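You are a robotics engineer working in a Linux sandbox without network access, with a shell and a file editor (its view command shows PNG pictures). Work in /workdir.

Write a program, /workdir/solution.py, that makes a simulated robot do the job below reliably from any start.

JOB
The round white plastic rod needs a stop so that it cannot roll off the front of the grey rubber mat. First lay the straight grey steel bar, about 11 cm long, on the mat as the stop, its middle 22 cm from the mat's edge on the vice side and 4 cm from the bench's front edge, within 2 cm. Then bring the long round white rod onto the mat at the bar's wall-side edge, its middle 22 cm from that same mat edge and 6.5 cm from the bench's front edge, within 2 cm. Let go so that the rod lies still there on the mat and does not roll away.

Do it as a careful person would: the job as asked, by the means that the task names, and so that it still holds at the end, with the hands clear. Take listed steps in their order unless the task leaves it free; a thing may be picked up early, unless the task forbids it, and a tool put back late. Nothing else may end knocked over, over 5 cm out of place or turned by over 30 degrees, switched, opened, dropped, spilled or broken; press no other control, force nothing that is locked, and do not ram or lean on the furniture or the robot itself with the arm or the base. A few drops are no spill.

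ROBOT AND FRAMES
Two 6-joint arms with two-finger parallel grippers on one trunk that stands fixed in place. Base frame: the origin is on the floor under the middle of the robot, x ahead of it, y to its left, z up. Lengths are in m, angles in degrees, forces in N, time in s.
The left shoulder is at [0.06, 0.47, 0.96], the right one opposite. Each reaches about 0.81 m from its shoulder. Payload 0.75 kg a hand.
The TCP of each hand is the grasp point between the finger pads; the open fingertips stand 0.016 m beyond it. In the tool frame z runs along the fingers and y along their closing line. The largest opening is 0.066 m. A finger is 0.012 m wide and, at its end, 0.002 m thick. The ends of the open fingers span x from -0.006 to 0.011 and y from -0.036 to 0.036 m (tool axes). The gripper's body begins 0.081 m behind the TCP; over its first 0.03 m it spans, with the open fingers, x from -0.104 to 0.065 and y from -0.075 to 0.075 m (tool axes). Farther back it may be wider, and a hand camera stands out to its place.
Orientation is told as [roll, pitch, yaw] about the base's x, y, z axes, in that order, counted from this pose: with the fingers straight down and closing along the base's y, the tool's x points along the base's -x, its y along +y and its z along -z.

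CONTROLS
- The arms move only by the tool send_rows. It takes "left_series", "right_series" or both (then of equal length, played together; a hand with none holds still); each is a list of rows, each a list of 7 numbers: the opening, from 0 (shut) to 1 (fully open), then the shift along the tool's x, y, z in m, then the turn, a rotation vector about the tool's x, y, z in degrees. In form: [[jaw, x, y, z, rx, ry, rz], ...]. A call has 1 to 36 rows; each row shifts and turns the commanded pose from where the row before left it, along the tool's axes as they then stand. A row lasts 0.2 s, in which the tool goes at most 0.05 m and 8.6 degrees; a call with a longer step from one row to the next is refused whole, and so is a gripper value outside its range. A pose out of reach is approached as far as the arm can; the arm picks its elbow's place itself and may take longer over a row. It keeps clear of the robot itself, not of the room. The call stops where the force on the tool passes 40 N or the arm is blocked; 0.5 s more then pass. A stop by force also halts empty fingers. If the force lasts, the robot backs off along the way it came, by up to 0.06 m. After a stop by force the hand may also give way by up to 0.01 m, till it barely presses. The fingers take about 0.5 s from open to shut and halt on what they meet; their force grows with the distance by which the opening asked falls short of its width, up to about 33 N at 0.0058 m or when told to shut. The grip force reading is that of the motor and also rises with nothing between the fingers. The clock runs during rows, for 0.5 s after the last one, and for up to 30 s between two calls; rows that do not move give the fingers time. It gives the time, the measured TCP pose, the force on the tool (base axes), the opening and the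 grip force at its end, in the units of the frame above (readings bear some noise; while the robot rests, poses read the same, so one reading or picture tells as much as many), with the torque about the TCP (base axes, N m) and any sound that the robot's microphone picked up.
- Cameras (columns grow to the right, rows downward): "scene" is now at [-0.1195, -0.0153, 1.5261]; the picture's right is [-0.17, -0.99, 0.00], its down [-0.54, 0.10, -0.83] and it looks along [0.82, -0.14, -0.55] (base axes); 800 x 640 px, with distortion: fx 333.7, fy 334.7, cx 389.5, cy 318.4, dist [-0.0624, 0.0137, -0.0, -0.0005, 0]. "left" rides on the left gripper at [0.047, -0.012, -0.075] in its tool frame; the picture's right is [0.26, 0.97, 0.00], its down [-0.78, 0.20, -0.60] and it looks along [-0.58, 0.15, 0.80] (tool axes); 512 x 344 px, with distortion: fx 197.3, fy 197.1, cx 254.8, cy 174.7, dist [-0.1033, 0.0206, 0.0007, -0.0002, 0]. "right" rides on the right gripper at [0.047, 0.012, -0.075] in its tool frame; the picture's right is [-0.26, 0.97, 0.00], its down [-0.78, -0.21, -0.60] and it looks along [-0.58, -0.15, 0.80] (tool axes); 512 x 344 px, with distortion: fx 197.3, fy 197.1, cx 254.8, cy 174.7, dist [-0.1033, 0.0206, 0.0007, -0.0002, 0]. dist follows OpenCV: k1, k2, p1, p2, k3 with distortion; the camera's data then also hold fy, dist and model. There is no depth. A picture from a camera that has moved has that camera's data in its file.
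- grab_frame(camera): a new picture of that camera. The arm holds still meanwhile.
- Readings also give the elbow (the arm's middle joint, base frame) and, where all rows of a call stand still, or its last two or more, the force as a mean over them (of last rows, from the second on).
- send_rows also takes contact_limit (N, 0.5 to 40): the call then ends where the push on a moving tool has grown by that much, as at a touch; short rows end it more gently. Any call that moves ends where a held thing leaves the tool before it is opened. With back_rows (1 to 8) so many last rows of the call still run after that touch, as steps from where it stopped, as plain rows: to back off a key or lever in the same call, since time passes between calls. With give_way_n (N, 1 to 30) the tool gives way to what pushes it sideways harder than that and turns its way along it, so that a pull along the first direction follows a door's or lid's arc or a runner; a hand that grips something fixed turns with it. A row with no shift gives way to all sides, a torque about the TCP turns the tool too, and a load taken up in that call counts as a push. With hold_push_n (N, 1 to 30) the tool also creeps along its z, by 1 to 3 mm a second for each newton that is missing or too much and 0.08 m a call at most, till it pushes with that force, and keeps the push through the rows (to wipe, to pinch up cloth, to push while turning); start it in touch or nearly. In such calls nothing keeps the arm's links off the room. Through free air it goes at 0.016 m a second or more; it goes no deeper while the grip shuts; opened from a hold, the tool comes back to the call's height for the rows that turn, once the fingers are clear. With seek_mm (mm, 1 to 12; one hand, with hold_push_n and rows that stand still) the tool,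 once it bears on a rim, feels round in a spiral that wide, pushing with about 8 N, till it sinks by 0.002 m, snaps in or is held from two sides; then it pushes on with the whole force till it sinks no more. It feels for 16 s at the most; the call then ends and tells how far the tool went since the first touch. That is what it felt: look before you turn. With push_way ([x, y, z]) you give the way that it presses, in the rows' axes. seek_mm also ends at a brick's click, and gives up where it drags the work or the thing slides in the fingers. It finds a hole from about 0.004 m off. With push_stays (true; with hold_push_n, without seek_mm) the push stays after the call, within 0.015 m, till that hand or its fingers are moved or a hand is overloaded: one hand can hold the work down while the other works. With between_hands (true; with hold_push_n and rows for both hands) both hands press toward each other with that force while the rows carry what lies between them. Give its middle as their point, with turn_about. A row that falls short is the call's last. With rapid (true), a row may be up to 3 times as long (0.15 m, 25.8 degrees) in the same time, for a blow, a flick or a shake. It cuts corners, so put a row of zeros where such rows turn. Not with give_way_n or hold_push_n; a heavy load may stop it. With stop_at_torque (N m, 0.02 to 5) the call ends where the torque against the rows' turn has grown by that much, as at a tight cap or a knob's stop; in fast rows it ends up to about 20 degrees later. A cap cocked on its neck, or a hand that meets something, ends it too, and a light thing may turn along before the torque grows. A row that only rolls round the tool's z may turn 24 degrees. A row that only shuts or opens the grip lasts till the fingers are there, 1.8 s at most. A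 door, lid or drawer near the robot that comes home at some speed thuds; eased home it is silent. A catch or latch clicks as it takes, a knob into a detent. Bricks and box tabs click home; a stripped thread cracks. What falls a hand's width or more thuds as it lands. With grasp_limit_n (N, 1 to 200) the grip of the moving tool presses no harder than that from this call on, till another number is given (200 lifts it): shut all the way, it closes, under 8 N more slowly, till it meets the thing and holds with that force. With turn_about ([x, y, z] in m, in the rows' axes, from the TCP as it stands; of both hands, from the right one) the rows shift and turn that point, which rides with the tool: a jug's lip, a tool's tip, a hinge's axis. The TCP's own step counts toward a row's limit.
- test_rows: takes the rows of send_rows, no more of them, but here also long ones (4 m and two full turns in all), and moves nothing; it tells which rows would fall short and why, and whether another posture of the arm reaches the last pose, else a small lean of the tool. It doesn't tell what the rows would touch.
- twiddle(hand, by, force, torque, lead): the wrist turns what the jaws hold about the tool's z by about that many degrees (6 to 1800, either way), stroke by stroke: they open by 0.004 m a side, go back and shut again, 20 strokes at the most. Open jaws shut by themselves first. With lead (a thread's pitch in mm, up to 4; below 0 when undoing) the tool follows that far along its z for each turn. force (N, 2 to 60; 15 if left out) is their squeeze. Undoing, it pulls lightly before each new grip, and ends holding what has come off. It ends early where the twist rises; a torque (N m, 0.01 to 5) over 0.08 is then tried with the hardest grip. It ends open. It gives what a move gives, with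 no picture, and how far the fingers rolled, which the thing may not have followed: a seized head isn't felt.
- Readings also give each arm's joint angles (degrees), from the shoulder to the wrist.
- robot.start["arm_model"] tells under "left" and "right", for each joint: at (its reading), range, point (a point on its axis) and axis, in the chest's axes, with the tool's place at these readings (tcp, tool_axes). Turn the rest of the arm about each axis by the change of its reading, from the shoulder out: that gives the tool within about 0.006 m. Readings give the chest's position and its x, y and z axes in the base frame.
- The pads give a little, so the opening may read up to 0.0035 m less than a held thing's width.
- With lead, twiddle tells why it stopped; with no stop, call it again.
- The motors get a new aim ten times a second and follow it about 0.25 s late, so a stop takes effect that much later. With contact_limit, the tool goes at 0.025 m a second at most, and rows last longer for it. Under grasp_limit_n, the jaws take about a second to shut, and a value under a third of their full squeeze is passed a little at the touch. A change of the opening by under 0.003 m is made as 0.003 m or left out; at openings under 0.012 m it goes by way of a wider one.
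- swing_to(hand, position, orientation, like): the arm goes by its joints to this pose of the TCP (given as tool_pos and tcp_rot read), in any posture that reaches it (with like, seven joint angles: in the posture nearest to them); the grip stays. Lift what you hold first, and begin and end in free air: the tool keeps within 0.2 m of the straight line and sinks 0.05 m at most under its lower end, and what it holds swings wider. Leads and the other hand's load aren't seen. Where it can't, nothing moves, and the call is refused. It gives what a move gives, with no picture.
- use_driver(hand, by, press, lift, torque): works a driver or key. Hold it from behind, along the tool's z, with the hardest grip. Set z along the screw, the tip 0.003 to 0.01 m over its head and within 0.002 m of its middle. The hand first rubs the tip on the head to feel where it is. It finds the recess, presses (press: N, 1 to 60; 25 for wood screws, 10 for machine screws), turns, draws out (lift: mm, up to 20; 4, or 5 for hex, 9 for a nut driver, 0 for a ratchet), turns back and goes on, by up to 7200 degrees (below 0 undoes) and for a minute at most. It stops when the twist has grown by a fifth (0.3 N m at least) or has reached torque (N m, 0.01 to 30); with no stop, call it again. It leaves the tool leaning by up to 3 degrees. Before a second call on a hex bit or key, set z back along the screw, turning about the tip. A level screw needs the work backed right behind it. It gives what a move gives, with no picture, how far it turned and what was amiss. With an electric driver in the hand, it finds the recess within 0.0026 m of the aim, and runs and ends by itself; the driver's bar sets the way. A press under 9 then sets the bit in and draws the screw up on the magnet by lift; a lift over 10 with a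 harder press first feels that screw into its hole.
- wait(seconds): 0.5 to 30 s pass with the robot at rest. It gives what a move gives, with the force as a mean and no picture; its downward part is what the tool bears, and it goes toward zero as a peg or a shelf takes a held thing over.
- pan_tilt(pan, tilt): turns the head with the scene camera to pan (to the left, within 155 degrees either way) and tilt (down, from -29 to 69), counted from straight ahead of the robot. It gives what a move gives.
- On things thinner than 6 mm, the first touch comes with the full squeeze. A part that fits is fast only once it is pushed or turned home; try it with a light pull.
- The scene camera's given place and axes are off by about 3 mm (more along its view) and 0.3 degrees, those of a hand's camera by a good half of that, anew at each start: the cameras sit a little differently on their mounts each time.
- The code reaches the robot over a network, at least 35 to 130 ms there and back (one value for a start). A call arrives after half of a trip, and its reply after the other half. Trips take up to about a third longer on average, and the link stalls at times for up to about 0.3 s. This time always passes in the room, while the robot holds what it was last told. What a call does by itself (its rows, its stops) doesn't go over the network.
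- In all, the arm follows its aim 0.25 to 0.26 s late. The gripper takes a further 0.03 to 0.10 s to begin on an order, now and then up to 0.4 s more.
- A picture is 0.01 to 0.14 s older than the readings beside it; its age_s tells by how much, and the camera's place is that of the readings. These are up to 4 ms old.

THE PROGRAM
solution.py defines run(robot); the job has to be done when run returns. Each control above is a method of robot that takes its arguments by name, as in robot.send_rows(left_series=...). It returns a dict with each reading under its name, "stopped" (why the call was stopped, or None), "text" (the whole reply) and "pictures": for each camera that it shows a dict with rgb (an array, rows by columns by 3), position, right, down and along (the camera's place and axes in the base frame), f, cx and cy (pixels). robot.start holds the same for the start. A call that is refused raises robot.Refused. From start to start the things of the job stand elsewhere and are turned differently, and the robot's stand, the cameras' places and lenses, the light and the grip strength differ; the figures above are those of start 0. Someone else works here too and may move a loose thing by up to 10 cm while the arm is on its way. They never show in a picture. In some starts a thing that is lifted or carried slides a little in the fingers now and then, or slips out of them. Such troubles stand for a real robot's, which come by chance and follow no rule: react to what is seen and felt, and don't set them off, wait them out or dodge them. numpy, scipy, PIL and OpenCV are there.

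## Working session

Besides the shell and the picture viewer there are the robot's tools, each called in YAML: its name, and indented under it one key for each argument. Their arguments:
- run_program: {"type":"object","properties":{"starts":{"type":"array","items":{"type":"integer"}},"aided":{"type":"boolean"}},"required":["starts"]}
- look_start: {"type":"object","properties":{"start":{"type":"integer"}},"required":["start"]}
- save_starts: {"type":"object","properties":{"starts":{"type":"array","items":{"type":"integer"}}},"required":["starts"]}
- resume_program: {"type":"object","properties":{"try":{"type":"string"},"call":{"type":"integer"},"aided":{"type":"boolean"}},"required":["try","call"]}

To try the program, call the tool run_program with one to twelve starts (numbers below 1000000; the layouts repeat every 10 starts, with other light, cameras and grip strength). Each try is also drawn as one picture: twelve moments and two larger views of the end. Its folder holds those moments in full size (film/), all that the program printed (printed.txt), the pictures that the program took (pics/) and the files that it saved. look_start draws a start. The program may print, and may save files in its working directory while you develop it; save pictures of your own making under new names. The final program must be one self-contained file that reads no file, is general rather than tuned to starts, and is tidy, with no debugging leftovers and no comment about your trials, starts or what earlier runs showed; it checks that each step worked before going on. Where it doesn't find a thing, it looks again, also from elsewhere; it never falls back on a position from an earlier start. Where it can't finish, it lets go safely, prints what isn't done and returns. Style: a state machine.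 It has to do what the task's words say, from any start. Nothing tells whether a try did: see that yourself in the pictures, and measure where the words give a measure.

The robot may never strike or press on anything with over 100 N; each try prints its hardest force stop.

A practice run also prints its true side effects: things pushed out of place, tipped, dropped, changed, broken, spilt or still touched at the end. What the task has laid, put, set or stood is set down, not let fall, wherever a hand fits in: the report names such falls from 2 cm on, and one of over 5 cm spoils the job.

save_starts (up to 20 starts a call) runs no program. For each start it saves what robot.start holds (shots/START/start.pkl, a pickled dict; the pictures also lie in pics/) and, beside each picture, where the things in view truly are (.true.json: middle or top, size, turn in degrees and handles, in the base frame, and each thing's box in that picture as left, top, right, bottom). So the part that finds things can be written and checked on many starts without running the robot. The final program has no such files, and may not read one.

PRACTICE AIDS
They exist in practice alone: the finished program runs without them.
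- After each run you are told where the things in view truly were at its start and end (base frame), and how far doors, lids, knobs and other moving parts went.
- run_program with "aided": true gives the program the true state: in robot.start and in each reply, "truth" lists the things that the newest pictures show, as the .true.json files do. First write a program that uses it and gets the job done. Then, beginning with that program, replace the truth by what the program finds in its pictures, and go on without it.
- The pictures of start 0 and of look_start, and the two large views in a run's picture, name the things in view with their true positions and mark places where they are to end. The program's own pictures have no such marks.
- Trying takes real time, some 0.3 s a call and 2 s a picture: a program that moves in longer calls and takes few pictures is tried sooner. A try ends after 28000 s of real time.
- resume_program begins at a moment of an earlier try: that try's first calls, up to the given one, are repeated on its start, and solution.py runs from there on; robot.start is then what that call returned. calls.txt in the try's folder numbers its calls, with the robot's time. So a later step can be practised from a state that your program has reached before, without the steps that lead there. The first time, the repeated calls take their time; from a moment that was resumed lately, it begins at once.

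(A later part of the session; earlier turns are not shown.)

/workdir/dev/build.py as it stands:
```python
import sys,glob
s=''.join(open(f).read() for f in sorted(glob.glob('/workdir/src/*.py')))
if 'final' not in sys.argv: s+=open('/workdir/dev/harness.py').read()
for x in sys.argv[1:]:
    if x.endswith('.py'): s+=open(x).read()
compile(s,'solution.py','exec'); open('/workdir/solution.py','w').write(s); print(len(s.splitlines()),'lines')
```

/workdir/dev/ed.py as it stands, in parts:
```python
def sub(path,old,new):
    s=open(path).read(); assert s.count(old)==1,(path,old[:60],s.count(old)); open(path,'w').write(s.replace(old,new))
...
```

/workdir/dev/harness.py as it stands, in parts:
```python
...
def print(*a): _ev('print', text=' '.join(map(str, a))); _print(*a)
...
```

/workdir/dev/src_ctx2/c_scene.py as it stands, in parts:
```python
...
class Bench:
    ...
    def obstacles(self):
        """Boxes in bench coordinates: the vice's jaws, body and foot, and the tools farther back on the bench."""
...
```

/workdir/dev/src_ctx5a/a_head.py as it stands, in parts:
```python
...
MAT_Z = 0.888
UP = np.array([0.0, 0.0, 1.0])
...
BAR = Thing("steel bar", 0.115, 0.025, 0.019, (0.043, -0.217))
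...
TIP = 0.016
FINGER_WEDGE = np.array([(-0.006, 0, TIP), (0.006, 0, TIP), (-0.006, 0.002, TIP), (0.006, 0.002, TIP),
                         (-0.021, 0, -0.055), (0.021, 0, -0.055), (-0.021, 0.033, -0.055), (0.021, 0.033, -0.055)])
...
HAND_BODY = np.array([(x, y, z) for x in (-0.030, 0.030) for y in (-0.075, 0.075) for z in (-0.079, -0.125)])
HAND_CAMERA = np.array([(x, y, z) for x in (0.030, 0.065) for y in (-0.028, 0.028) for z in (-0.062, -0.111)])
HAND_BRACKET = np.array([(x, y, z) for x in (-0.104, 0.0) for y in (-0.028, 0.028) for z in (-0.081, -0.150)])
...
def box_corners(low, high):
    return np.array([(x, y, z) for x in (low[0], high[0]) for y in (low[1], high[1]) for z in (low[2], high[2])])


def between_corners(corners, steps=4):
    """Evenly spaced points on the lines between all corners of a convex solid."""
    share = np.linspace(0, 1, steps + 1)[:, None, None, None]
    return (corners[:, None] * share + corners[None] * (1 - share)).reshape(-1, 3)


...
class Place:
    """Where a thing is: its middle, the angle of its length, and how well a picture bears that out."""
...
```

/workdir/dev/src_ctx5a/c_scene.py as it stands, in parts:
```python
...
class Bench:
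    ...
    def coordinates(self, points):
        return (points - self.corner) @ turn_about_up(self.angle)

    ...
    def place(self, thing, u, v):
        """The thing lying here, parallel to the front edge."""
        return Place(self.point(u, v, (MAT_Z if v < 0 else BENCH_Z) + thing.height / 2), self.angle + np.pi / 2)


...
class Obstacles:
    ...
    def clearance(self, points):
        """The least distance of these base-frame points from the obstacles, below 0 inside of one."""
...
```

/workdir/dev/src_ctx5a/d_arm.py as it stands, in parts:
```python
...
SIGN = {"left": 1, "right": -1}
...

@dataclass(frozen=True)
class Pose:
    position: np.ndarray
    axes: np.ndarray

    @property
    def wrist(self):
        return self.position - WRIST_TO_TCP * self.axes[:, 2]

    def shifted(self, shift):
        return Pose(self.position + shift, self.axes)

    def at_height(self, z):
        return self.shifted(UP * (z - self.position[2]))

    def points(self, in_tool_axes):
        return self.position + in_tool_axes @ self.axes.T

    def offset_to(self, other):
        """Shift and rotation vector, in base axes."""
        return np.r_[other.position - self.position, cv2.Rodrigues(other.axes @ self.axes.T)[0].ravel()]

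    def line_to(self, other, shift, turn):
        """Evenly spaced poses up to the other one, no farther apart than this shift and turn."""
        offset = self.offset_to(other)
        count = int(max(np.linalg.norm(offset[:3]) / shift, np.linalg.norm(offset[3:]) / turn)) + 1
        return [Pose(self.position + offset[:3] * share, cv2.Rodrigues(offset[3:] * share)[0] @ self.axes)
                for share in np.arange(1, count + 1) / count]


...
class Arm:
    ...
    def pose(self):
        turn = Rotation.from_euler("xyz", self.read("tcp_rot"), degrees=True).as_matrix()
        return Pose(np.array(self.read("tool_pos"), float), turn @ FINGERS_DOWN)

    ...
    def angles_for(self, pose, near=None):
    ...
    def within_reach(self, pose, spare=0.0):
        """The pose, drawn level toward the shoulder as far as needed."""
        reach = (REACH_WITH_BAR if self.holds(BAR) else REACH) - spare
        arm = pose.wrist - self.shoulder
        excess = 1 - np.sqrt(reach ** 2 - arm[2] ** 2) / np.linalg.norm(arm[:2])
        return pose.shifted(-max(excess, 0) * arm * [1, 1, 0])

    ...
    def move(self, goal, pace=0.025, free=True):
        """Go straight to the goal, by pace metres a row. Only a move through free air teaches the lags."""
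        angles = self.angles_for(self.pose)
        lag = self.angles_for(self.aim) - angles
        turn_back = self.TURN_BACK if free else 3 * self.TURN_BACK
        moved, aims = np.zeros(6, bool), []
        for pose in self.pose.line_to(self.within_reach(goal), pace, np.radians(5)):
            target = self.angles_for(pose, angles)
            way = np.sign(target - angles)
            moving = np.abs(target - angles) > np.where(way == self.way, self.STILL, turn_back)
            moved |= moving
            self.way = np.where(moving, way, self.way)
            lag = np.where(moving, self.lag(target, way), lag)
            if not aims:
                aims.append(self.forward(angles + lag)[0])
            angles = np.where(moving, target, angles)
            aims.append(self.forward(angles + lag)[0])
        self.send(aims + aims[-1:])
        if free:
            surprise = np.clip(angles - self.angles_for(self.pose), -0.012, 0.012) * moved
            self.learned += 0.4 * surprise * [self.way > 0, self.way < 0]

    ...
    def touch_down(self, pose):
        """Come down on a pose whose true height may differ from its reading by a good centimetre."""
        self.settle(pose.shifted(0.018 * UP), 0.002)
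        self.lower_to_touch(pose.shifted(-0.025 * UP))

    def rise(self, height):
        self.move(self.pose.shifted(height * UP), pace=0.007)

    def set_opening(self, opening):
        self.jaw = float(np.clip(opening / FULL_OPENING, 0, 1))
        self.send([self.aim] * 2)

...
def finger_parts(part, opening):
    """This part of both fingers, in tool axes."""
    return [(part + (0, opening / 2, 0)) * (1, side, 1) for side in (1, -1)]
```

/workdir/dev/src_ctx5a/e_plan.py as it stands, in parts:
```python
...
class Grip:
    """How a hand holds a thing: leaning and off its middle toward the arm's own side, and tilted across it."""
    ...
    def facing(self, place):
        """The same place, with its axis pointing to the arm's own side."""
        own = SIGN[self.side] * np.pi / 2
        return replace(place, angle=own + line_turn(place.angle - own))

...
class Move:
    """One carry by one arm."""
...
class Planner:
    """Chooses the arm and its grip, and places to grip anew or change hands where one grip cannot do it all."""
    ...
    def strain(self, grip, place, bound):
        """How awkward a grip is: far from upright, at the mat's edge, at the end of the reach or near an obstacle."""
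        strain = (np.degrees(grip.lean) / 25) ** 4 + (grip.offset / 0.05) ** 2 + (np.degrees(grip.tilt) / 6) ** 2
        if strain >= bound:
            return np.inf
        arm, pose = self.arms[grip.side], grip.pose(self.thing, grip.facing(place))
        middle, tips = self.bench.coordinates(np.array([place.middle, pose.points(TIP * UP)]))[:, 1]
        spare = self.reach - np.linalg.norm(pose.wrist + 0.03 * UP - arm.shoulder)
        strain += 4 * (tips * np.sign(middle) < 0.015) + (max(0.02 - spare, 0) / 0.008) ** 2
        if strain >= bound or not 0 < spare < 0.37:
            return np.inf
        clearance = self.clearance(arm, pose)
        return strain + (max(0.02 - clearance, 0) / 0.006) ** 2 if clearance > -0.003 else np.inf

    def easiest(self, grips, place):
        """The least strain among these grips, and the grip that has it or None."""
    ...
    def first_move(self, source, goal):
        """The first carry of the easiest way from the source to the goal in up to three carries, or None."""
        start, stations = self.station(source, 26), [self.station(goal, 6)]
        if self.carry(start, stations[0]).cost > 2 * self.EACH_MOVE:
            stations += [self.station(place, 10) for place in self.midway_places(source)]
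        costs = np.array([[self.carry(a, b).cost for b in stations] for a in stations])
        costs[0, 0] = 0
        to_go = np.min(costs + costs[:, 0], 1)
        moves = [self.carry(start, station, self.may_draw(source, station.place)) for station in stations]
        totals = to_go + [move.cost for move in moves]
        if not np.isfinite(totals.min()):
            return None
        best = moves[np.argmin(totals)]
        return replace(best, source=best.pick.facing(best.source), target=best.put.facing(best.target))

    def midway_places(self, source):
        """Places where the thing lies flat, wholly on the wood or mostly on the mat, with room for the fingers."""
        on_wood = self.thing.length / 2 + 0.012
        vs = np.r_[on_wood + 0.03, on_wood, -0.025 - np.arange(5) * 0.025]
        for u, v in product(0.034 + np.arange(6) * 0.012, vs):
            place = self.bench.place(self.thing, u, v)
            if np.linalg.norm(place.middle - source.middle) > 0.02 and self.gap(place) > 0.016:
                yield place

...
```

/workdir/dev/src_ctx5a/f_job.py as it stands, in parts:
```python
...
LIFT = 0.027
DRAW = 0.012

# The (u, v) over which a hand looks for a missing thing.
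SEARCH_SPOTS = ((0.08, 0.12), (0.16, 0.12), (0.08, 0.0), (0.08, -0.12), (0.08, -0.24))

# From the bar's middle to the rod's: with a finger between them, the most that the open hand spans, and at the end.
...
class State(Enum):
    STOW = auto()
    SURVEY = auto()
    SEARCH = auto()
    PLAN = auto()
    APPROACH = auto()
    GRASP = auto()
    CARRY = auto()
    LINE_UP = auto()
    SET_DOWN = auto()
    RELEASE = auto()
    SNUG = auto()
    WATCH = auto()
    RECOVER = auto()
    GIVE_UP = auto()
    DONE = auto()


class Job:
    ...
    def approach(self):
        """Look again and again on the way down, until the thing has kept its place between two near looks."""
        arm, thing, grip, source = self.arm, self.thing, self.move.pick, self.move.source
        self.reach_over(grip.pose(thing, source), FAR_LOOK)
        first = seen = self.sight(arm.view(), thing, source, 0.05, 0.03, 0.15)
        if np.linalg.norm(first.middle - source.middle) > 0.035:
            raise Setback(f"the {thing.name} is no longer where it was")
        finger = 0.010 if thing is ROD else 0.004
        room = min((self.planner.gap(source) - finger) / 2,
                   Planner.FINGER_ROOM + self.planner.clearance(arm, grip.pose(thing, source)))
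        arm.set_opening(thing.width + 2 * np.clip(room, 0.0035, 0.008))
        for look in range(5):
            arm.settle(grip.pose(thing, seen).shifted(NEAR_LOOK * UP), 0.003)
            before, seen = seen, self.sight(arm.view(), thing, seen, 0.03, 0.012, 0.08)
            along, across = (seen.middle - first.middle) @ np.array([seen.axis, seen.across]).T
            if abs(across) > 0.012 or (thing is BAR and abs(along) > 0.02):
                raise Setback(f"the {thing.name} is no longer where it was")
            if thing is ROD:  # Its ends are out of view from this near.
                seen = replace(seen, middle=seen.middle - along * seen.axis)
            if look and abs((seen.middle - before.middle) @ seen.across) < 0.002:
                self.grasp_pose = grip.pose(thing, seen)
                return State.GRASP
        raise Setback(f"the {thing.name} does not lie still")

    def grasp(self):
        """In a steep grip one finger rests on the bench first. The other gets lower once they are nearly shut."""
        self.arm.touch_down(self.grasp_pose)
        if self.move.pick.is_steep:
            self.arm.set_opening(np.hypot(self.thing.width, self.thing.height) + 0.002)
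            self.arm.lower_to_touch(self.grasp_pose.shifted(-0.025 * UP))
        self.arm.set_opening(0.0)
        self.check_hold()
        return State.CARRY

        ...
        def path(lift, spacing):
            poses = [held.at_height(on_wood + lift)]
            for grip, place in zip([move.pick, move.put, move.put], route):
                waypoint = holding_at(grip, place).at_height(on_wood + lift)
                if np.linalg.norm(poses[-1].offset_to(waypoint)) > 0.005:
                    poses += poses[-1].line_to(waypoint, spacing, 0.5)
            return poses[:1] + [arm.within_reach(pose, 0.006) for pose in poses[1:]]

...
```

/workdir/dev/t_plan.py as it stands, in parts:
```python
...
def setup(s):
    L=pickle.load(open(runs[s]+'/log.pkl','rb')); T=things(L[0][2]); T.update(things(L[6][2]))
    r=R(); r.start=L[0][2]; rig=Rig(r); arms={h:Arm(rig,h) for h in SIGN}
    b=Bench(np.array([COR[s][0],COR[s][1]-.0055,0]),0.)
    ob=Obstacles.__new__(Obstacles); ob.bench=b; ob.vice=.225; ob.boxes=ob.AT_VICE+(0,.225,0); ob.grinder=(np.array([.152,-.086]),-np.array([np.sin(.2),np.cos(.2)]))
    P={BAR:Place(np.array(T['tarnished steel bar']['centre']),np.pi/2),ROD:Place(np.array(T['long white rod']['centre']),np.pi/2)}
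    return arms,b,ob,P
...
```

View /workdir/pics/a.png

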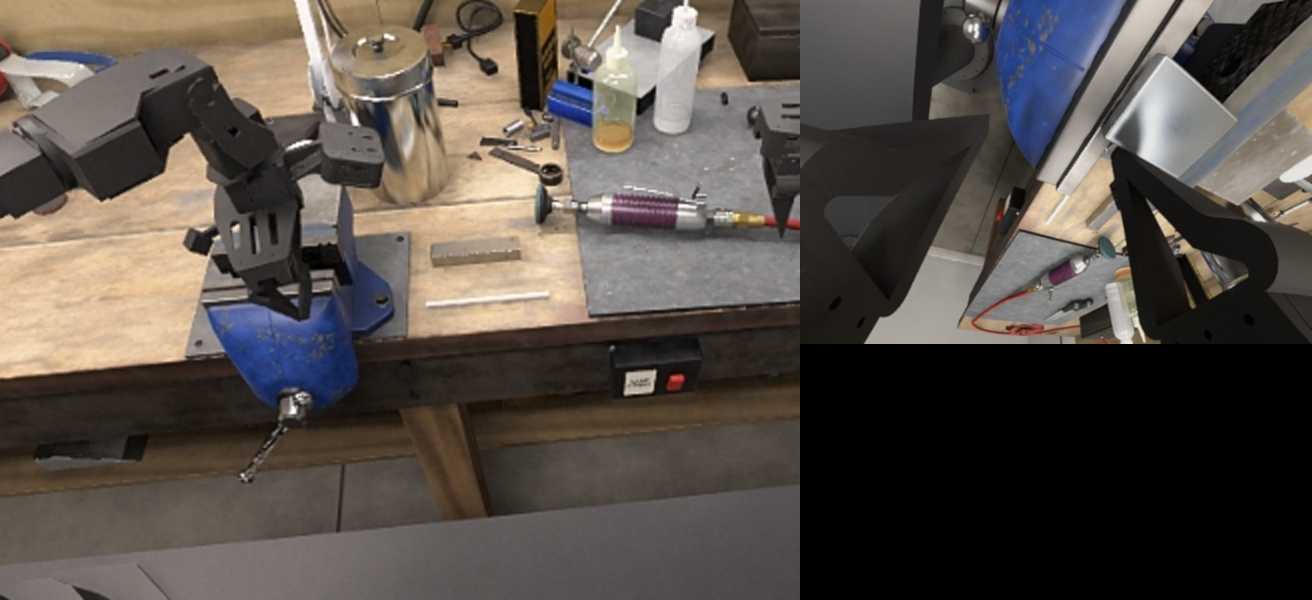

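```bash
cd /workdir && cat > dev/t_far.py <<'E'
import sys; sys.path.insert(0,'dev')
from t_plan import *
s,u,v=map(int,sys.argv[1].split(','))
arms,b,ob,P=setup(s); P[BAR]=b.place(BAR,u/1e3,v/1e3); pl=Planner(ob,arms,BAR,P)
res=[]
for side in SIGN:
  a=arms[side]
  for yaw in range(-50,51,10):
    for off in (0,.02,.035,.045):
      best=[]
      for lean in range(0,71,4):
        for tilt in range(-50,51,4):
            g=Grip(side,np.radians(lean),0.,np.radians(tilt)); pc=g.facing(P[BAR])
            q=Place(pc.middle+off*pc.axis,pc.angle+np.radians(yaw))
            p=g.pose(BAR,q); span=np.linalg.norm(p.wrist+.012*UP-a.shoulder)
            if span>.578: continue
            pts=p.points(pl.hand); low=pts[(pts-p.position)@p.axes[:,2]<-.03][:,2].min()-MAT_Z
            c=min(pl.clearance(a,p),low)
            if c>0.0: res.append((side,yaw,off,lean,tilt,span,c))
for side in SIGN:
  for off in (0,.02,.035,.045):
    for yaw in range(-50,51,10):
        r=[x for x in res if x[:3]==(side,yaw,off) and x[6]>.004]
        if r:
            x=min(r,key=lambda x:(abs(x[4]),x[5])); y=min(r,key=lambda x:x[5]); print(side,off,yaw,'n',len(r),'least tilt: lean %d tilt %d span %.3f clr %.3f'%x[3:],'| least span: lean %d tilt %d span %.3f clr %.3f'%y[3:])
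E
python dev/t_far.py 9,223,110
```

```text
left 0 -20 n 2 least tilt: lean 4 tilt -46 span 0.574 clr 0.008 | least span: lean 0 tilt -50 span 0.569 clr 0.004
left 0 -10 n 2 least tilt: lean 12 tilt -46 span 0.571 clr 0.006 | least span: lean 12 tilt -46 span 0.571 clr 0.006
left 0 0 n 2 least tilt: lean 20 tilt -42 span 0.574 clr 0.005 | least span: lean 16 tilt -46 span 0.572 clr 0.005
left 0 10 n 1 least tilt: lean 24 tilt -42 span 0.572 clr 0.006 | least span: lean 24 tilt -42 span 0.572 clr 0.006
left 0 20 n 3 least tilt: lean 32 tilt -34 span 0.575 clr 0.005 | least span: lean 32 tilt -38 span 0.568 clr 0.006
left 0 30 n 2 least tilt: lean 36 tilt -30 span 0.576 clr 0.007 | least span: lean 36 tilt -34 span 0.572 clr 0.007
left 0 40 n 1 least tilt: lean 40 tilt -26 span 0.576 clr 0.005 | least span: lean 40 tilt -26 span 0.576 clr 0.005
left 0.02 -20 n 3 least tilt: lean 0 tilt -42 span 0.578 clr 0.004 | least span: lean 0 tilt -50 span 0.555 clr 0.004
left 0.02 -10 n 3 least tilt: lean 8 tilt -42 span 0.575 clr 0.005 | least span: lean 0 tilt -50 span 0.569 clr 0.004
left 0.02 0 n 3 least tilt: lean 12 tilt -42 span 0.576 clr 0.008 | least span: lean 12 tilt -46 span 0.567 clr 0.006
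left 0.02 10 n 3 least tilt: lean 20 tilt -38 span 0.577 clr 0.005 | least span: lean 20 tilt -42 span 0.569 clr 0.008
left 0.02 20 n 3 least tilt: lean 24 tilt -38 span 0.576 clr 0.010 | least span: lean 28 tilt -42 span 0.559 clr 0.005
left 0.02 30 n 5 least tilt: lean 32 tilt -30 span 0.575 clr 0.006 | least span: lean 32 tilt -38 span 0.565 clr 0.006
left 0.02 40 n 3 least tilt: lean 36 tilt -26 span 0.575 clr 0.008 | least span: lean 36 tilt -34 span 0.570 clr 0.007
left 0.02 50 n 3 least tilt: lean 40 tilt -18 span 0.576 clr 0.006 | least span: lean 40 tilt -26 span 0.574 clr 0.005
left 0.035 -10 n 3 least tilt: lean 4 tilt -42 span 0.572 clr 0.005 | least span: lean 0 tilt -50 span 0.559 clr 0.004
left 0.035 0 n 4 least tilt: lean 8 tilt -42 span 0.575 clr 0.010 | least span: lean 8 tilt -46 span 0.566 clr 0.007
left 0.035 10 n 4 least tilt: lean 16 tilt -38 span 0.577 clr 0.005 | least span: lean 16 tilt -46 span 0.561 clr 0.005
left 0.035 20 n 4 least tilt: lean 28 tilt -42 span 0.549 clr 0.005 | least span: lean 28 tilt -42 span 0.549 clr 0.005
left 0.035 30 n 5 least tilt: lean 28 tilt -34 span 0.572 clr 0.009 | least span: lean 32 tilt -38 span 0.555 clr 0.006
left 0.035 40 n 4 least tilt: lean 32 tilt -30 span 0.576 clr 0.010 | least span: lean 36 tilt -34 span 0.560 clr 0.007
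left 0.035 50 n 4 least tilt: lean 40 tilt -26 span 0.564 clr 0.005 | least span: lean 40 tilt -26 span 0.564 clr 0.005
left 0.045 -10 n 3 least tilt: lean 0 tilt -42 span 0.573 clr 0.009 | least span: lean 0 tilt -50 span 0.552 clr 0.004
left 0.045 0 n 6 least tilt: lean 8 tilt -42 span 0.569 clr 0.005 | least span: lean 12 tilt -46 span 0.551 clr 0.004
left 0.045 10 n 4 least tilt: lean 12 tilt -42 span 0.572 clr 0.010 | least span: lean 16 tilt -46 span 0.554 clr 0.005
left 0.045 20 n 6 least tilt: lean 24 tilt -30 span 0.575 clr 0.005 | least span: lean 24 tilt -42 span 0.553 clr 0.005
left 0.045 30 n 6 least tilt: lean 28 tilt -26 span 0.576 clr 0.005 | least span: lean 32 tilt -38 span 0.549 clr 0.006
left 0.045 40 n 6 least tilt: lean 32 tilt -30 span 0.569 clr 0.006 | least span: lean 36 tilt -34 span 0.553 clr 0.007
left 0.045 50 n 4 least tilt: lean 36 tilt -22 span 0.572 clr 0.005 | least span: lean 36 tilt -34 span 0.569 clr 0.007
```

```bash
cd /workdir && cat > dev/t_press.py <<'E'
import sys; sys.path.insert(0,'dev')
from t_plan import *
for job in sys.argv[1:]:
  s,u,v=map(int,job.split(','))
  arms,b,ob,P=setup(s); P[BAR]=b.place(BAR,u/1e3,v/1e3); pl=Planner(ob,arms,BAR,P)
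  m=pl.first_move(P[BAR],b.place(BAR,*BAR.goal))
  print(job,'plan:',None if m is None else '%s off %.3f c%.1f lean %.0f tilt %.0f'%(m.pick.side,m.pick.offset,m.cost,*np.degrees([m.pick.lean,m.pick.tilt])))
  wrist = box_corners((-0.035, -0.035, -0.125), (0.035, 0.035, -0.230))
  parts=[between_corners(part,5) for part in finger_parts(FINGER_WEDGE,0.)]+[between_corners(part, 2) for part in (HAND_BODY, HAND_CAMERA, HAND_BRACKET, wrist)]
  pl.hand=np.vstack(parts)
  for side in SIGN:
    a=arms[side]
    for off in (-.02,0,.02,.045):
      res=[]
      for yaw in range(0,91,10):
        for lean in range(0,61,2):
            g=Grip(side,np.radians(lean),0.,0.); pc=g.facing(P[BAR])
            q=Place(pc.middle+off*pc.axis+BAR.height*UP,pc.angle+SIGN[side]*np.radians(yaw))
            p=g.pose(BAR,q); span=np.linalg.norm(p.wrist+.012*UP-a.shoulder)
            if span>.578: continue
            c=pl.clearance(a,p)
            if c>-.003: res.append((yaw,lean,span,c))
      if res:
        f=lambda x:(max(.578-.02-.0+0,0)*0+(max(x[2]-.558,0)/.008)**2+(max(.02-x[3],0)/.006)**2+(x[1]/60)**2)
        print('   ',side,off,'n',len(res),'best yaw %d lean %d span %.3f clr %.3f'%min(res,key=f),'| most clear yaw %d lean %d span %.3f clr %.3f'%max(res,key=lambda x:x[3]))
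E
python dev/t_press.py 9,223,110 9,228,134 9,215,165 9,195,200 9,210,105 9,195,110
```

```text
9,223,110 plan: None
    left -0.02 n 7 best yaw 60 lean 54 span 0.571 clr 0.011 | most clear yaw 60 lean 54 span 0.571 clr 0.011
    left 0 n 14 best yaw 70 lean 52 span 0.571 clr 0.018 | most clear yaw 70 lean 52 span 0.571 clr 0.018
    left 0.02 n 17 best yaw 80 lean 52 span 0.571 clr 0.018 | most clear yaw 80 lean 50 span 0.576 clr 0.021
    left 0.045 n 27 best yaw 80 lean 52 span 0.554 clr 0.011 | most clear yaw 90 lean 50 span 0.576 clr 0.024
9,228,134 plan: None
    left -0.02 n 10 best yaw 70 lean 54 span 0.568 clr 0.011 | most clear yaw 70 lean 52 span 0.572 clr 0.014
    left 0 n 14 best yaw 80 lean 52 span 0.572 clr 0.018 | most clear yaw 80 lean 52 span 0.572 clr 0.018
    left 0.02 n 21 best yaw 80 lean 54 span 0.554 clr 0.010 | most clear yaw 90 lean 52 span 0.576 clr 0.018
    left 0.045 n 15 best yaw 90 lean 52 span 0.559 clr 0.011 | most clear yaw 90 lean 52 span 0.559 clr 0.011
9,215,165 plan: None
    left -0.02 n 32 best yaw 80 lean 50 span 0.560 clr 0.017 | most clear yaw 90 lean 50 span 0.578 clr 0.025
    left 0 n 30 best yaw 90 lean 52 span 0.560 clr 0.018 | most clear yaw 90 lean 50 span 0.564 clr 0.022
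    left 0.02 n 11 best yaw 90 lean 50 span 0.550 clr 0.015 | most clear yaw 90 lean 50 span 0.550 clr 0.015
9,195,200 plan: None
    left -0.02 n 30 best yaw 90 lean 44 span 0.553 clr 0.020 | most clear yaw 90 lean 38 span 0.567 clr 0.020
    left 0 n 14 best yaw 90 lean 36 span 0.559 clr 0.000 | most clear yaw 90 lean 32 span 0.570 clr 0.000
9,210,105 plan: None
    left -0.02 n 14 best yaw 60 lean 52 span 0.570 clr 0.018 | most clear yaw 60 lean 52 span 0.570 clr 0.018
    left 0 n 19 best yaw 70 lean 52 span 0.566 clr 0.018 | most clear yaw 70 lean 50 span 0.571 clr 0.023
    left 0.02 n 31 best yaw 70 lean 52 span 0.552 clr 0.015 | most clear yaw 80 lean 48 span 0.575 clr 0.029
    left 0.045 n 38 best yaw 80 lean 50 span 0.553 clr 0.018 | most clear yaw 90 lean 48 span 0.575 clr 0.030
    right 0 n 1 best yaw 70 lean 60 span 0.577 clr -0.001 | most clear yaw 70 lean 60 span 0.577 clr -0.001
    right 0.02 n 1 best yaw 50 lean 48 span 0.577 clr -0.003 | most clear yaw 50 lean 48 span 0.577 clr -0.003
9,195,110 plan: left off 0.035 c39.1 lean 26 tilt -26
    left -0.02 n 25 best yaw 60 lean 50 span 0.561 clr 0.019 | most clear yaw 70 lean 48 span 0.576 clr 0.020
    left 0 n 37 best yaw 70 lean 50 span 0.557 clr 0.023 | most clear yaw 80 lean 48 span 0.576 clr 0.031
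    left 0.02 n 50 best yaw 80 lean 50 span 0.557 clr 0.023 | most clear yaw 80 lean 46 span 0.566 clr 0.031
    left 0.045 n 49 best yaw 80 lean 44 span 0.554 clr 0.019 | most clear yaw 90 lean 46 span 0.565 clr 0.032
    right -0.02 n 5 best yaw 60 lean 60 span 0.573 clr 0.006 | most clear yaw 60 lean 58 span 0.577 clr 0.007
    right 0 n 9 best yaw 70 lean 60 span 0.571 clr 0.011 | most clear yaw 70 lean 58 span 0.575 clr 0.012
    right 0.02 n 7 best yaw 80 lean 60 span 0.574 clr 0.004 | most clear yaw 80 lean 58 span 0.577 clr 0.004
```

```bash
cd /workdir && cat > dev/t_press2.py <<'E'
import sys; sys.path.insert(0,'dev')
from t_plan import *
for job in sys.argv[1:]:
  s,u,v=map(int,job.split(','))
  arms,b,ob,P=setup(s); P[BAR]=b.place(BAR,u/1e3,v/1e3); pl=Planner(ob,arms,BAR,P)
  print(job)
  wrist = box_corners((-0.035, -0.035, -0.125), (0.035, 0.035, -0.230))
  parts=[between_corners(part,5) for part in finger_parts(FINGER_WEDGE,0.)]+[between_corners(part, 2) for part in (HAND_BODY, HAND_CAMERA, HAND_BRACKET, wrist)]
  pl.hand=np.vstack(parts)
  for side in ['left']:
    a=arms[side]
    for yaw in (0,45,90):
      res=[]
      for off in (-.02,0,.02,.04):
        for lean in range(-12,61,4):
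          for tilt in range(-58,30,4):
            g=Grip(side,np.radians(lean),0.,np.radians(tilt)); pc=g.facing(P[BAR])
            top=pc.middle+off*pc.axis+BAR.height/2*UP
            ax=g.pose(BAR,Place(top,pc.angle+SIGN[side]*np.radians(yaw))).axes
            p=Pose(top-TIP*ax[:,2],ax); span=np.linalg.norm(p.wrist+.02*UP-a.shoulder)
            if span>.578: continue
            c=pl.clearance(a,p); low=p.points(pl.hand)[:,2].min()-MAT_Z
            if min(c,low)>-.003: res.append((off,lean,tilt,span,c,low))
      if res:
        f=lambda x:((max(x[3]-.558,0)/.008)**2+(max(.02-x[4],0)/.006)**2+(max(.01-x[5],0)/.004)**2+(x[0]/.04)**2)
        x=min(res,key=f); print('   ',side,'yaw',yaw,'n',len(res),'best off %.2f lean %d tilt %d span %.3f clr %.3f low %.3f'%x,'cost %.1f'%f(x))
E
python dev/t_press2.py 9,223,110 9,228,134 9,215,165 9,195,200 9,210,105
```

```text
9,223,110
    left yaw 0 n 56 best off 0.02 lean 12 tilt -50 span 0.561 clr 0.014 low 0.009 cost 1.5
    left yaw 45 n 74 best off 0.04 lean 36 tilt -38 span 0.566 clr 0.018 low 0.007 cost 2.7
    left yaw 90 n 53 best off 0.02 lean 48 tilt 18 span 0.562 clr 0.014 low 0.006 cost 2.6
9,228,134
    left yaw 0 n 62 best off 0.02 lean 4 tilt -50 span 0.567 clr 0.017 low 0.009 cost 1.7
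    left yaw 45 n 78 best off 0.02 lean 36 tilt -38 span 0.567 clr 0.018 low 0.007 cost 2.2
    left yaw 90 n 65 best off 0.00 lean 48 tilt 14 span 0.570 clr 0.017 low 0.006 cost 3.5
9,215,165
    left yaw 0 n 104 best off 0.00 lean 0 tilt -50 span 0.560 clr 0.019 low 0.009 cost 0.1
    left yaw 45 n 124 best off 0.02 lean 28 tilt -42 span 0.562 clr 0.020 low 0.008 cost 0.9
    left yaw 90 n 106 best off 0.00 lean 48 tilt 2 span 0.561 clr 0.020 low 0.006 cost 0.9
9,195,200
    left yaw 0 n 86 best off 0.00 lean -8 tilt -46 span 0.553 clr 0.021 low 0.009 cost 0.1
    left yaw 45 n 94 best off -0.02 lean 28 tilt -42 span 0.552 clr 0.022 low 0.008 cost 0.6
    left yaw 90 n 85 best off -0.02 lean 44 tilt -2 span 0.553 clr 0.022 low 0.007 cost 0.9
9,210,105
    left yaw 0 n 86 best off 0.02 lean 12 tilt -46 span 0.564 clr 0.018 low 0.009 cost 1.0
    left yaw 45 n 119 best off 0.02 lean 40 tilt -30 span 0.564 clr 0.023 low 0.007 cost 1.5
    left yaw 90 n 72 best off 0.02 lean 48 tilt 18 span 0.557 clr 0.016 low 0.006 cost 1.6
```

```bash
cd /workdir && python - <<'E'
import sys; sys.path.insert(0,'dev')
from ed import *
e='src/e_plan.py'
sub(e,'''    @property
    def is_steep(self):''','''    @property
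    def awkwardness(self):
        return (np.degrees(self.lean) / 25) ** 4 + (self.offset / 0.05) ** 2 + (np.degrees(self.tilt) / 6) ** 2

    @property
    def is_steep(self):''')
sub(e,'''@dataclass(frozen=True)
class Station:''','''class Press(Grip):
    """The shut fingertips on a thing's top. They may tilt much more than a grip, and so reach farther."""

    def pose(self, thing, place):
        axes = super().pose(thing, place).axes
        return Pose(place.middle + self.offset * place.axis + thing.height / 2 * UP - TIP * axes[:, 2], axes)

    @property
    def awkwardness(self):
        return (np.degrees(self.lean) / 25) ** 2 + (self.offset / 0.03) ** 2 + (np.degrees(self.tilt) / 45) ** 2


@dataclass(frozen=True)
class Station:''')
sub(e,'''        strain = (np.degrees(grip.lean) / 25) ** 4 + (grip.offset / 0.05) ** 2 + (np.degrees(grip.tilt) / 6) ** 2
        if strain >= bound:''','''        strain = grip.awkwardness
        if strain >= bound:''')
sub(e,'''    def midway_places(self, source):''','''    def fetch(self, source):
        """The move that draws the bar forward under the fingertips, clear of the vice's plate, or None."""
        u, v, _ = self.bench.coordinates(source.middle)
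        to_v = self.obstacles.vice - BAR.length / 2 - 0.035 if v > 0 else v
        target = self.bench.place(BAR, max(u - 0.09, 0.11), to_v)
        tilts = np.radians(np.arange(-50, 51, 4))
        presses = [Press(*press) for press in product(SIGN, self.LEANS[:13], (0.0, -0.02, 0.02, 0.035), tilts)]
        cost, pick = self.easiest(presses, source)
        if pick is None or u < 0.13:
            return None
        put = self.easiest([replace(pick, tilt=tilt) for tilt in tilts], target)[1]
        return put and Move(cost, pick, put, pick.facing(source), put.facing(target))

    def midway_places(self, source):''')
sub(e,'''            return None
        best = moves[np.argmin(totals)]''','''            return self.fetch(source) if self.thing is BAR else None
        best = moves[np.argmin(totals)]''')
f='src/f_job.py'
sub(f,'''    GRASP = auto()
''','''    FETCH = auto()
    GRASP = auto()
''')
sub(f,'''                return State.GRASP
''','''                return State.FETCH if isinstance(grip, Press) else State.GRASP
''')
sub(f,'''    def grasp(self):''','''    def fetch(self):
        """Press on a bar that no grip reaches, and draw it nearer. The next survey shows how far it came."""
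        arm, move = self.arm, self.move
        arm.set_opening(0.0)
        arm.touch_down(self.grasp_pose)
        pressing = arm.pose.position - move.pick.pose(BAR, move.source).position - PRESS_DEPTH * UP
        along = move.target.axis * ((move.target.middle - move.source.middle) @ move.target.axis)
        abreast = replace(move.source, middle=move.source.middle + along)
        for press, place in ((move.pick, move.source), (move.pick, abreast), (move.put, move.target)):
            arm.slide(press.pose(BAR, place).shifted(pressing))
        arm.rise(0.035)
        return State.STOW

    def grasp(self):''')
sub(f,'''DRAW = 0.012
''','''DRAW = 0.012

# How far below the bar's top the soft arm is aimed, which makes it press with a few newtons.
PRESS_DEPTH = 0.016
''')
E
sed -n '/def move(self/,/def settle/p' src/d_arm.py | head -5
```

```text
    def move(self, goal, pace=0.025, free=True):
        """Go straight to the goal, by pace metres a row. Only a move through free air teaches the lags."""
        angles = self.angles_for(self.pose)
        lag = self.angles_for(self.aim) - angles
        turn_back = self.TURN_BACK if free else 3 * self.TURN_BACK
```

```bash
cd /workdir && python - <<'E'
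import sys; sys.path.insert(0,'dev')
from ed import *
d='src/d_arm.py'
sub(d,'''    def move(self, goal, pace=0.025, free=True):
        """Go straight to the goal, by pace metres a row. Only a move through free air teaches the lags."""
        angles = self.angles_for(self.pose)
''','''    def move(self, goal, pace=0.025, free=True, start=None):
        """Go straight to the goal, by pace metres a row. Only a move through free air teaches the lags."""
        start = start or self.pose
        angles = self.angles_for(start)
''')
sub(d,"for pose in self.pose.line_to(self.within_reach(goal), pace, np.radians(5)):","for pose in start.line_to(self.within_reach(goal), pace, np.radians(5)):")
sub(d,'''    def rise(self, height):''','''    def slide(self, poses):
        """Aim at poses that lie below what the hand rests on, so that it presses all the way."""
        for start, goal in zip([self.pose] + poses, poses):
            self.move(goal, pace=0.007, free=False, start=self.within_reach(start))

    def rise(self, height):''')
sub('src/e_plan.py',"self.LEANS[:13]","self.LEANS")
sub('src/f_job.py','''        for press, place in ((move.pick, move.source), (move.pick, abreast), (move.put, move.target)):
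            arm.slide(press.pose(BAR, place).shifted(pressing))
''','''        stops = ((move.pick, move.source), (move.pick, abreast), (move.put, move.target))
        arm.slide([press.pose(BAR, place).shifted(pressing) for press, place in stops])
''')
E
python dev/t_plan.py 9,223,110 9,228,134 9,215,165 9,195,200 9,210,105 9,190,180 6,205,110 6,190,140 4,220,130 0,200,120 2,225,130; grep -n "" runs/014_start39/calls.txt | sed -n 14,24p | cut -c1-120
```

```text
9,223,110 bar | l off 0.04 c5.0 lean 12 tilt -50 -22 to [0.133 0.132] span 0.553 0.548 clr 0.011 0.018 | l off 0.00 c20.7 lean 30 tilt -10 -10 to [0.082 0.07 ] span 0.560 0.562 clr 0.011 0.026 | r off 0.00 c9.6 lean 28 tilt 6 0 to [ 0.043 -0.217] span 0.556 0.418 clr 0.033 0.028 10.2s
9,228,134 bar | l off 0.02 c6.7 lean 8 tilt -50 -30 to [0.138 0.132] span 0.559 0.548 clr 0.009 0.037 | l off 0.00 c22.0 lean 30 tilt -10 -10 to [0.082 0.07 ] span 0.564 0.562 clr 0.012 0.026 | r off 0.00 c9.6 lean 28 tilt 6 0 to [ 0.043 -0.217] span 0.556 0.418 clr 0.033 0.028 10.7s
9,215,165 bar | l off 0.00 c1.6 lean 4 tilt -50 -38 to [0.125 0.132] span 0.552 0.544 clr 0.017 0.049 | l off 0.00 c14.5 lean 28 tilt -10 -6 to [0.082 0.1  ] span 0.558 0.557 clr 0.015 0.019 | r off 0.00 c13.7 lean 32 tilt 10 0 to [ 0.043 -0.217] span 0.556 0.413 clr 0.037 0.026 14.5s
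9,195,200 bar | l off -0.02 c1.5 lean 0 tilt -46 -46 to [0.11  0.132] span 0.547 0.545 clr 0.023 0.033 | l off 0.00 c12.2 lean 28 tilt -6 -6 to [0.082 0.1  ] span 0.557 0.557 clr 0.016 0.019 | r off 0.00 c13.7 lean 32 tilt 10 0 to [ 0.043 -0.217] span 0.556 0.413 clr 0.037 0.026 11.8s
9,210,105 bar | l off 0.02 c3.4 lean 12 tilt -50 -22 to [0.12  0.132] span 0.557 0.548 clr 0.015 0.033 | l off 0.00 c13.7 lean 28 tilt -10 -6 to [0.082 0.1  ] span 0.554 0.557 clr 0.015 0.019 | r off 0.00 c13.7 lean 32 tilt 10 0 to [ 0.043 -0.217] span 0.556 0.413 clr 0.037 0.026 11.5s
9,190,180 bar | l off 0.00 c1.0 lean 0 tilt -46 -38 to [0.11  0.132] span 0.543 0.547 clr 0.023 0.052 | l off 0.00 c12.2 lean 28 tilt -6 -6 to [0.082 0.1  ] span 0.557 0.557 clr 0.016 0.019 | r off 0.00 c13.7 lean 32 tilt 10 0 to [ 0.043 -0.217] span 0.556 0.413 clr 0.037 0.026 11.3s
6,205,110 bar | l off 0.00 c22.3 lean 22 tilt -22 0 to [0.082 0.07 ] span 0.558 0.544 clr 0.016 0.041 | l off 0.00 c14.5 lean 32 tilt 0 -10 to [ 0.034 -0.075] span 0.522 0.559 clr 0.031 0.069 | r off 0.00 c5.1 lean 12 tilt 0 0 to [ 0.043 -0.217] span 0.550 0.475 clr 0.037 0.033 6.7s
6,190,140 bar | l off 0.00 c17.2 lean 14 tilt -18 0 to [0.082 0.1  ] span 0.557 0.545 clr 0.013 0.056 | l off 0.00 c14.8 lean 32 tilt 0 -10 to [ 0.034 -0.075] span 0.507 0.559 clr 0.017 0.069 | r off 0.00 c5.1 lean 12 tilt 0 0 to [ 0.043 -0.217] span 0.550 0.475 clr 0.037 0.033 6.4s
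4,220,130 bar | l off 0.00 c19.3 lean 0 tilt -18 0 to [0.07 0.1 ] span 0.565 0.511 clr 0.015 0.054 | l off 0.00 c7.9 lean 24 tilt 0 -6 to [ 0.034 -0.125] span 0.469 0.553 clr 0.052 0.052 | r off 0.00 c6.5 lean 22 tilt 3 0 to [ 0.043 -0.217] span 0.551 0.506 clr 0.039 0.031 7.2s
0,200,120 bar | l off 0.00 c17.2 lean 16 tilt -18 0 to [0.07 0.07] span 0.558 0.546 clr 0.015 0.050 | r off 0.00 c8.6 lean 26 tilt 6 0 to [ 0.043 -0.217] span 0.554 0.388 clr 0.045 0.030 5.6s
2,225,130 bar | l off 0.00 c6.6 lean -16 tilt -6 0 to [ 0.034 -0.025] span 0.535 0.464 clr 0.017 0.042 | l off 0.00 c5.0 lean 8 tilt 0 0 to [ 0.043 -0.217] span 0.419 0.544 clr 0.057 0.032 3.4s
347
14:14 31.7 s send_rows
15:15 31.8 s grab_frame
16:16 34.1 s send_rows
17:17 36.5 s send_rows
18:18 39.8 s send_rows
19:19 40.6 s swing_to
20:20 41.7 s pan_tilt
21:21 41.8 s grab_frame
22:22 52.3 s pan_tilt
23:23 52.4 s grab_frame
24:24 61.7 s pan_tilt
```

```bash
cd /workdir && python dev/build.py
```

```text
1426 lines
```

resume_program:
  try: "runs/014_start39"
  call: 19
  aided: true

```text
start 39: the program ran to its end; ended at 955 s after 594 calls; force stops 0; side effects: none; picture: runs/015_start39/film.png
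truly, at the start (base frame, m): tarnished steel bar middle [0.528, 0.048, 0.889], turned -90.0 degrees; rubber bench mat top [0.475, -0.36, 0.888], turned -90.0 degrees; long white rod middle [0.447, 0.036, 0.884], turned -90.0 degrees; aluminium workpiece middle [0.38, 0.237, 1.024], turned -93.0 degrees; vice jaw middle [0.368, 0.237, 0.955], slid to -0.0004 (shut -0.036, open 0.07); vice handle middle [0.274, 0.238, 0.933], turned to -39.4 degrees (shut 0.0, open 360.0); vice tommy bar middle [0.271, 0.28, 0.882], slid to -0.0 (shut 0.0, open 0.132); throttle safety catch middle [0.543, -0.237, 0.948], turned to -0.0 degrees (shut 0.0, open 65.0); air hose coupler middle [0.53, -0.297, 0.908], turned -12.0 degrees; coupler locking sleeve middle [0.534, -0.276, 0.908], slid to -0.0 (shut 0.0, open 0.005); throttle lever middle [0.551, -0.199, 0.942], turned to -0.0 degrees (shut 0.0, open 10.0); air die grinder middle [0.552, -0.194, 0.912], turned -12.0 degrees; lamp power switch middle [0.379, -0.2, 0.767], turned to 14.0 degrees (shut -14.0, open 14.0); rag can lid middle [0.7, 0.139, 1.064], turned -90.0 degrees; fine buffing disc middle [0.585, -0.043, 0.909], turned -12.0 degrees; stainless rag can middle [0.7, 0.139, 0.971], turned -90.0 degrees
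truly, at the end (base frame, m): tarnished steel bar middle [0.444, -0.374, 0.897], turned -90.0 degrees; rubber bench mat top [0.475, -0.36, 0.888], turned -90.0 degrees; long white rod middle [0.447, 0.036, 0.884], turned -90.0 degrees; aluminium workpiece middle [0.38, 0.237, 1.024], turned -92.0 degrees; vice jaw middle [0.368, 0.237, 0.955], slid to -0.0004 (shut -0.036, open 0.07); vice handle middle [0.274, 0.238, 0.933], turned to -34.9 degrees (shut 0.0, open 360.0); vice tommy bar middle [0.271, 0.276, 0.878], slid to -0.0 (shut 0.0, open 0.132); air hose coupler middle [0.53, -0.297, 0.908], turned -12.0 degrees; coupler locking sleeve middle [0.534, -0.276, 0.908], slid to -0.0 (shut 0.0, open 0.005); throttle safety catch middle [0.543, -0.237, 0.948], turned to -0.0 degrees (shut 0.0, open 65.0); throttle lever middle [0.551, -0.199, 0.942], turned to -0.0 degrees (shut 0.0, open 10.0); rubber bench mat middle [0.631, -0.445, 0.884], turned -91.0 degrees
truly, parts that move: vice jaw slides from -36 (shut) to 70 (open) mm: -0.4 at the start, -0.4 to -0.4 on the way, -0.4 at the end; vice handle turns from 0 (shut) to 360 (open) degrees: -39.4 at the start, -39.4 to -34.9 on the way, -34.9 at the end; vice tommy bar slides from 0 (shut) to 132 (open) mm: -0 at the start, -0 to -0 on the way, -0 at the end; throttle safety catch turns from 0 (shut) to 65 (open) degrees: -0 at the start, -0 to -0 on the way, -0 at the end; coupler locking sleeve slides from 0 (shut) to 5 (open) mm: -0 at the start, -0 to -0 on the way, -0 at the end; throttle lever turns from 0 (shut) to 10 (open) degrees: -0 at the start, -0 to -0 on the way, -0 at the end; lamp power switch turns from -14 (shut) to 14 (open) degrees: 14 at the start, 14 to 14 on the way, 14 at the end;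 grinder spindle turns from 0 (shut) to 360 (open) degrees: 0 at the start, 0 to 0 on the way, 0 at the end
APPROACH: the steel bar is no longer where it was
APPROACH: the steel bar is no longer where it was
APPROACH: the steel bar is no longer where it was
APPROACH: the steel bar is no longer where it was
APPROACH: the steel bar is no longer where it was
CARRY: the right arm was stopped: stopped in row 4 (right hand): the held thing left the tool; the commanded pose is now the measured one
CARRY: the right arm was stopped: stopped in row 4 (right hand): the held thing left the tool; the commanded pose is now the measured one
Not done: laying the steel bar and the white rod (too many attempts).
```

```bash
cd /workdir && python dev/rep.py runs/015_start39 | grep -v ' fit ' | cut -c1-150 | sed 's/| rod.*//' | head -70
```

```text
8   survey [ -0.1  -5.0] | bar [222.9 106.5] -91.6 s1.00 TRUE [223.0 104.0] z889.0 -92.0 
8   >> steel bar left off 0.02 lean 12 tilt -50 -26 to [0.133 0.134]
36   survey [ -0.2  -5.0] | bar [222.0 109.0] -90.9 s1.06 TRUE [222.0 107.0] z889.0 -91.0 
36   >> steel bar left off 0.04 lean 12 tilt -50 -22 to [0.132 0.132]
45   >> APPROACH: the steel bar is no longer where it was
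50   survey [ -0.2  -5.0] | bar [222.0 109.0] -90.9 s1.03 TRUE [222.0 107.0] z889.0 -91.0 
50   >> steel bar left off 0.04 lean 12 tilt -50 -22 to [0.132 0.134]
53   >> APPROACH: the steel bar is no longer where it was
58   survey [ -0.2  -5.0] | bar [222.0 109.0] -91.0 s1.04 TRUE [222.0 107.0] z889.0 -91.0 
58   >> steel bar left off 0.04 lean 12 tilt -50 -22 to [0.132 0.134]
66   >> APPROACH: the steel bar is no longer where it was
71   survey [ -0.1  -5.0] | bar [222.0 109.0] -91.0 s1.04 TRUE [222.0 107.0] z889.0 -91.0 
71   >> steel bar left off 0.04 lean 12 tilt -50 -22 to [0.132 0.134]
74   >> APPROACH: the steel bar is no longer where it was
79   survey [ -0.2  -5.0] | bar [222.1 109.0] -91.0 s1.05 TRUE [222.0 107.0] z889.0 -91.0 
79   >> steel bar left off 0.04 lean 12 tilt -50 -22 to [0.132 0.134]
87   >> APPROACH: the steel bar is no longer where it was
92   survey [ -0.1  -5.0] | bar [221.9 114.0] -89.8 s1.01 TRUE [222.0 107.0] z889.0 -91.0 
92   >> steel bar left off 0.02 lean 12 tilt -50 -26 to [0.132 0.134]
121   survey [ -0.1  -5.0] | bar [220.2 118.7] -88.1 s1.04 TRUE [220.0 111.0] z889.0 -90.0 
121   >> steel bar left off 0.02 lean 14 tilt -50 -22 to [0.13  0.134]
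148   survey [ -0.2  -5.0] | bar [218.8 120.2] -86.7 s1.03 TRUE [219.0 113.0] z889.0 -88.0 
148   >> steel bar left off 0.02 lean 14 tilt -50 -22 to [0.129 0.134]
177   survey [ -1.2  -4.3] | bar [218.0 122.2] -87.4 s1.07 TRUE [217.0 116.0] z889.0 -88.0 
177   >> steel bar left off 0.02 lean 12 tilt -50 -22 to [0.128 0.134]
205   survey [ -0.1  -5.0] | bar [215.3 124.1] -85.3 s1.03 TRUE [215.0 118.0] z889.0 -86.0 
205   >> steel bar left off 0.04 lean 28 tilt -26 -10 to [0.094 0.07 ]
254   survey [  0.0  -5.0] | bar [ 93.0  74.6] -92.9 s1.36 TRUE [ 93.0  68.0] z889.0 -93.0 
254   >> steel bar right off 0.00 lean 28 tilt 10 0 to [ 0.043 -0.217]
299   survey [ -0.1  -5.0] | bar [ 47.2 -241.2] -90.2 s1.19 TRUE [ 47.0 -248.0] z897.0 -91.0 
299   >> steel bar right off 0.00 lean 0 tilt 0 0 to [ 0.043 -0.217]
321   >> CARRY: the right arm was stopped: stopped in row 4 (right hand): the held thing left the tool; the commanded pose is now the measured one
327   survey [ -0.1  -5.0] | bar [ 48.7 -234.8] -91.0 s1.18 TRUE [ 48.0 -242.0] z897.0 -92.0 
327   >> steel bar right off 0.00 lean 0 tilt 0 0 to [ 0.043 -0.217]
367   survey [ -0.1  -5.0] | bar [ 43.4 -240.1] -91.3 s1.19 TRUE [ 43.0 -247.0] z897.0 -91.0 
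367   >> steel bar right off 0.00 lean 0 tilt 0 0 to [ 0.043 -0.217]
387   >> CARRY: the right arm was stopped: stopped in row 4 (right hand): the held thing left the tool; the commanded pose is now the measured one
393   survey [  0.0  -5.0] | bar [ 44.2 -239.0] -91.4 s1.18 TRUE [ 44.0 -246.0] z897.0 -92.0 
393   >> steel bar right off 0.00 lean 0 tilt 0 0 to [ 0.043 -0.217]
434   survey [ -0.1  -5.0] | bar [ 43.0 -77.2] -90.2 s1.15 TRUE [ 43.0 -83.0] z897.0 -90.0 
434   >> steel bar right off 0.00 lean 0 tilt 0 0 to [ 0.043 -0.217]
475   survey [ -0.1  -5.0] | bar [ 45.7 -291.0] -89.3 s1.20 TRUE [ 45.0 -298.0] z897.0 -90.0 
475   >> steel bar right off 0.00 lean -8 tilt 0 0 to [ 0.043 -0.217]
515   survey [  0.0  -5.0] | bar [ 43.2 -110.1] -88.8 s1.15 TRUE [ 43.0 -117.0] z897.0 -90.0 
515   >> steel bar right off 0.00 lean 0 tilt 0 0 to [ 0.043 -0.217]
556   survey [ -0.1  -5.0] | bar [ 45.9 -240.3] -90.6 s1.19 TRUE [ 46.0 -247.0] z897.0 -91.0 
556   >> steel bar right off 0.00 lean 0 tilt 0 0 to [ 0.043 -0.217]
594   survey [  0.0  -5.0] | bar [ 43.8 -286.3] -88.6 s1.21 TRUE [ 44.0 -294.0] z897.0 -90.0 
594   >> Not done: laying the steel bar and the white rod (too many attempts).
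calls 595 time 955.2
```

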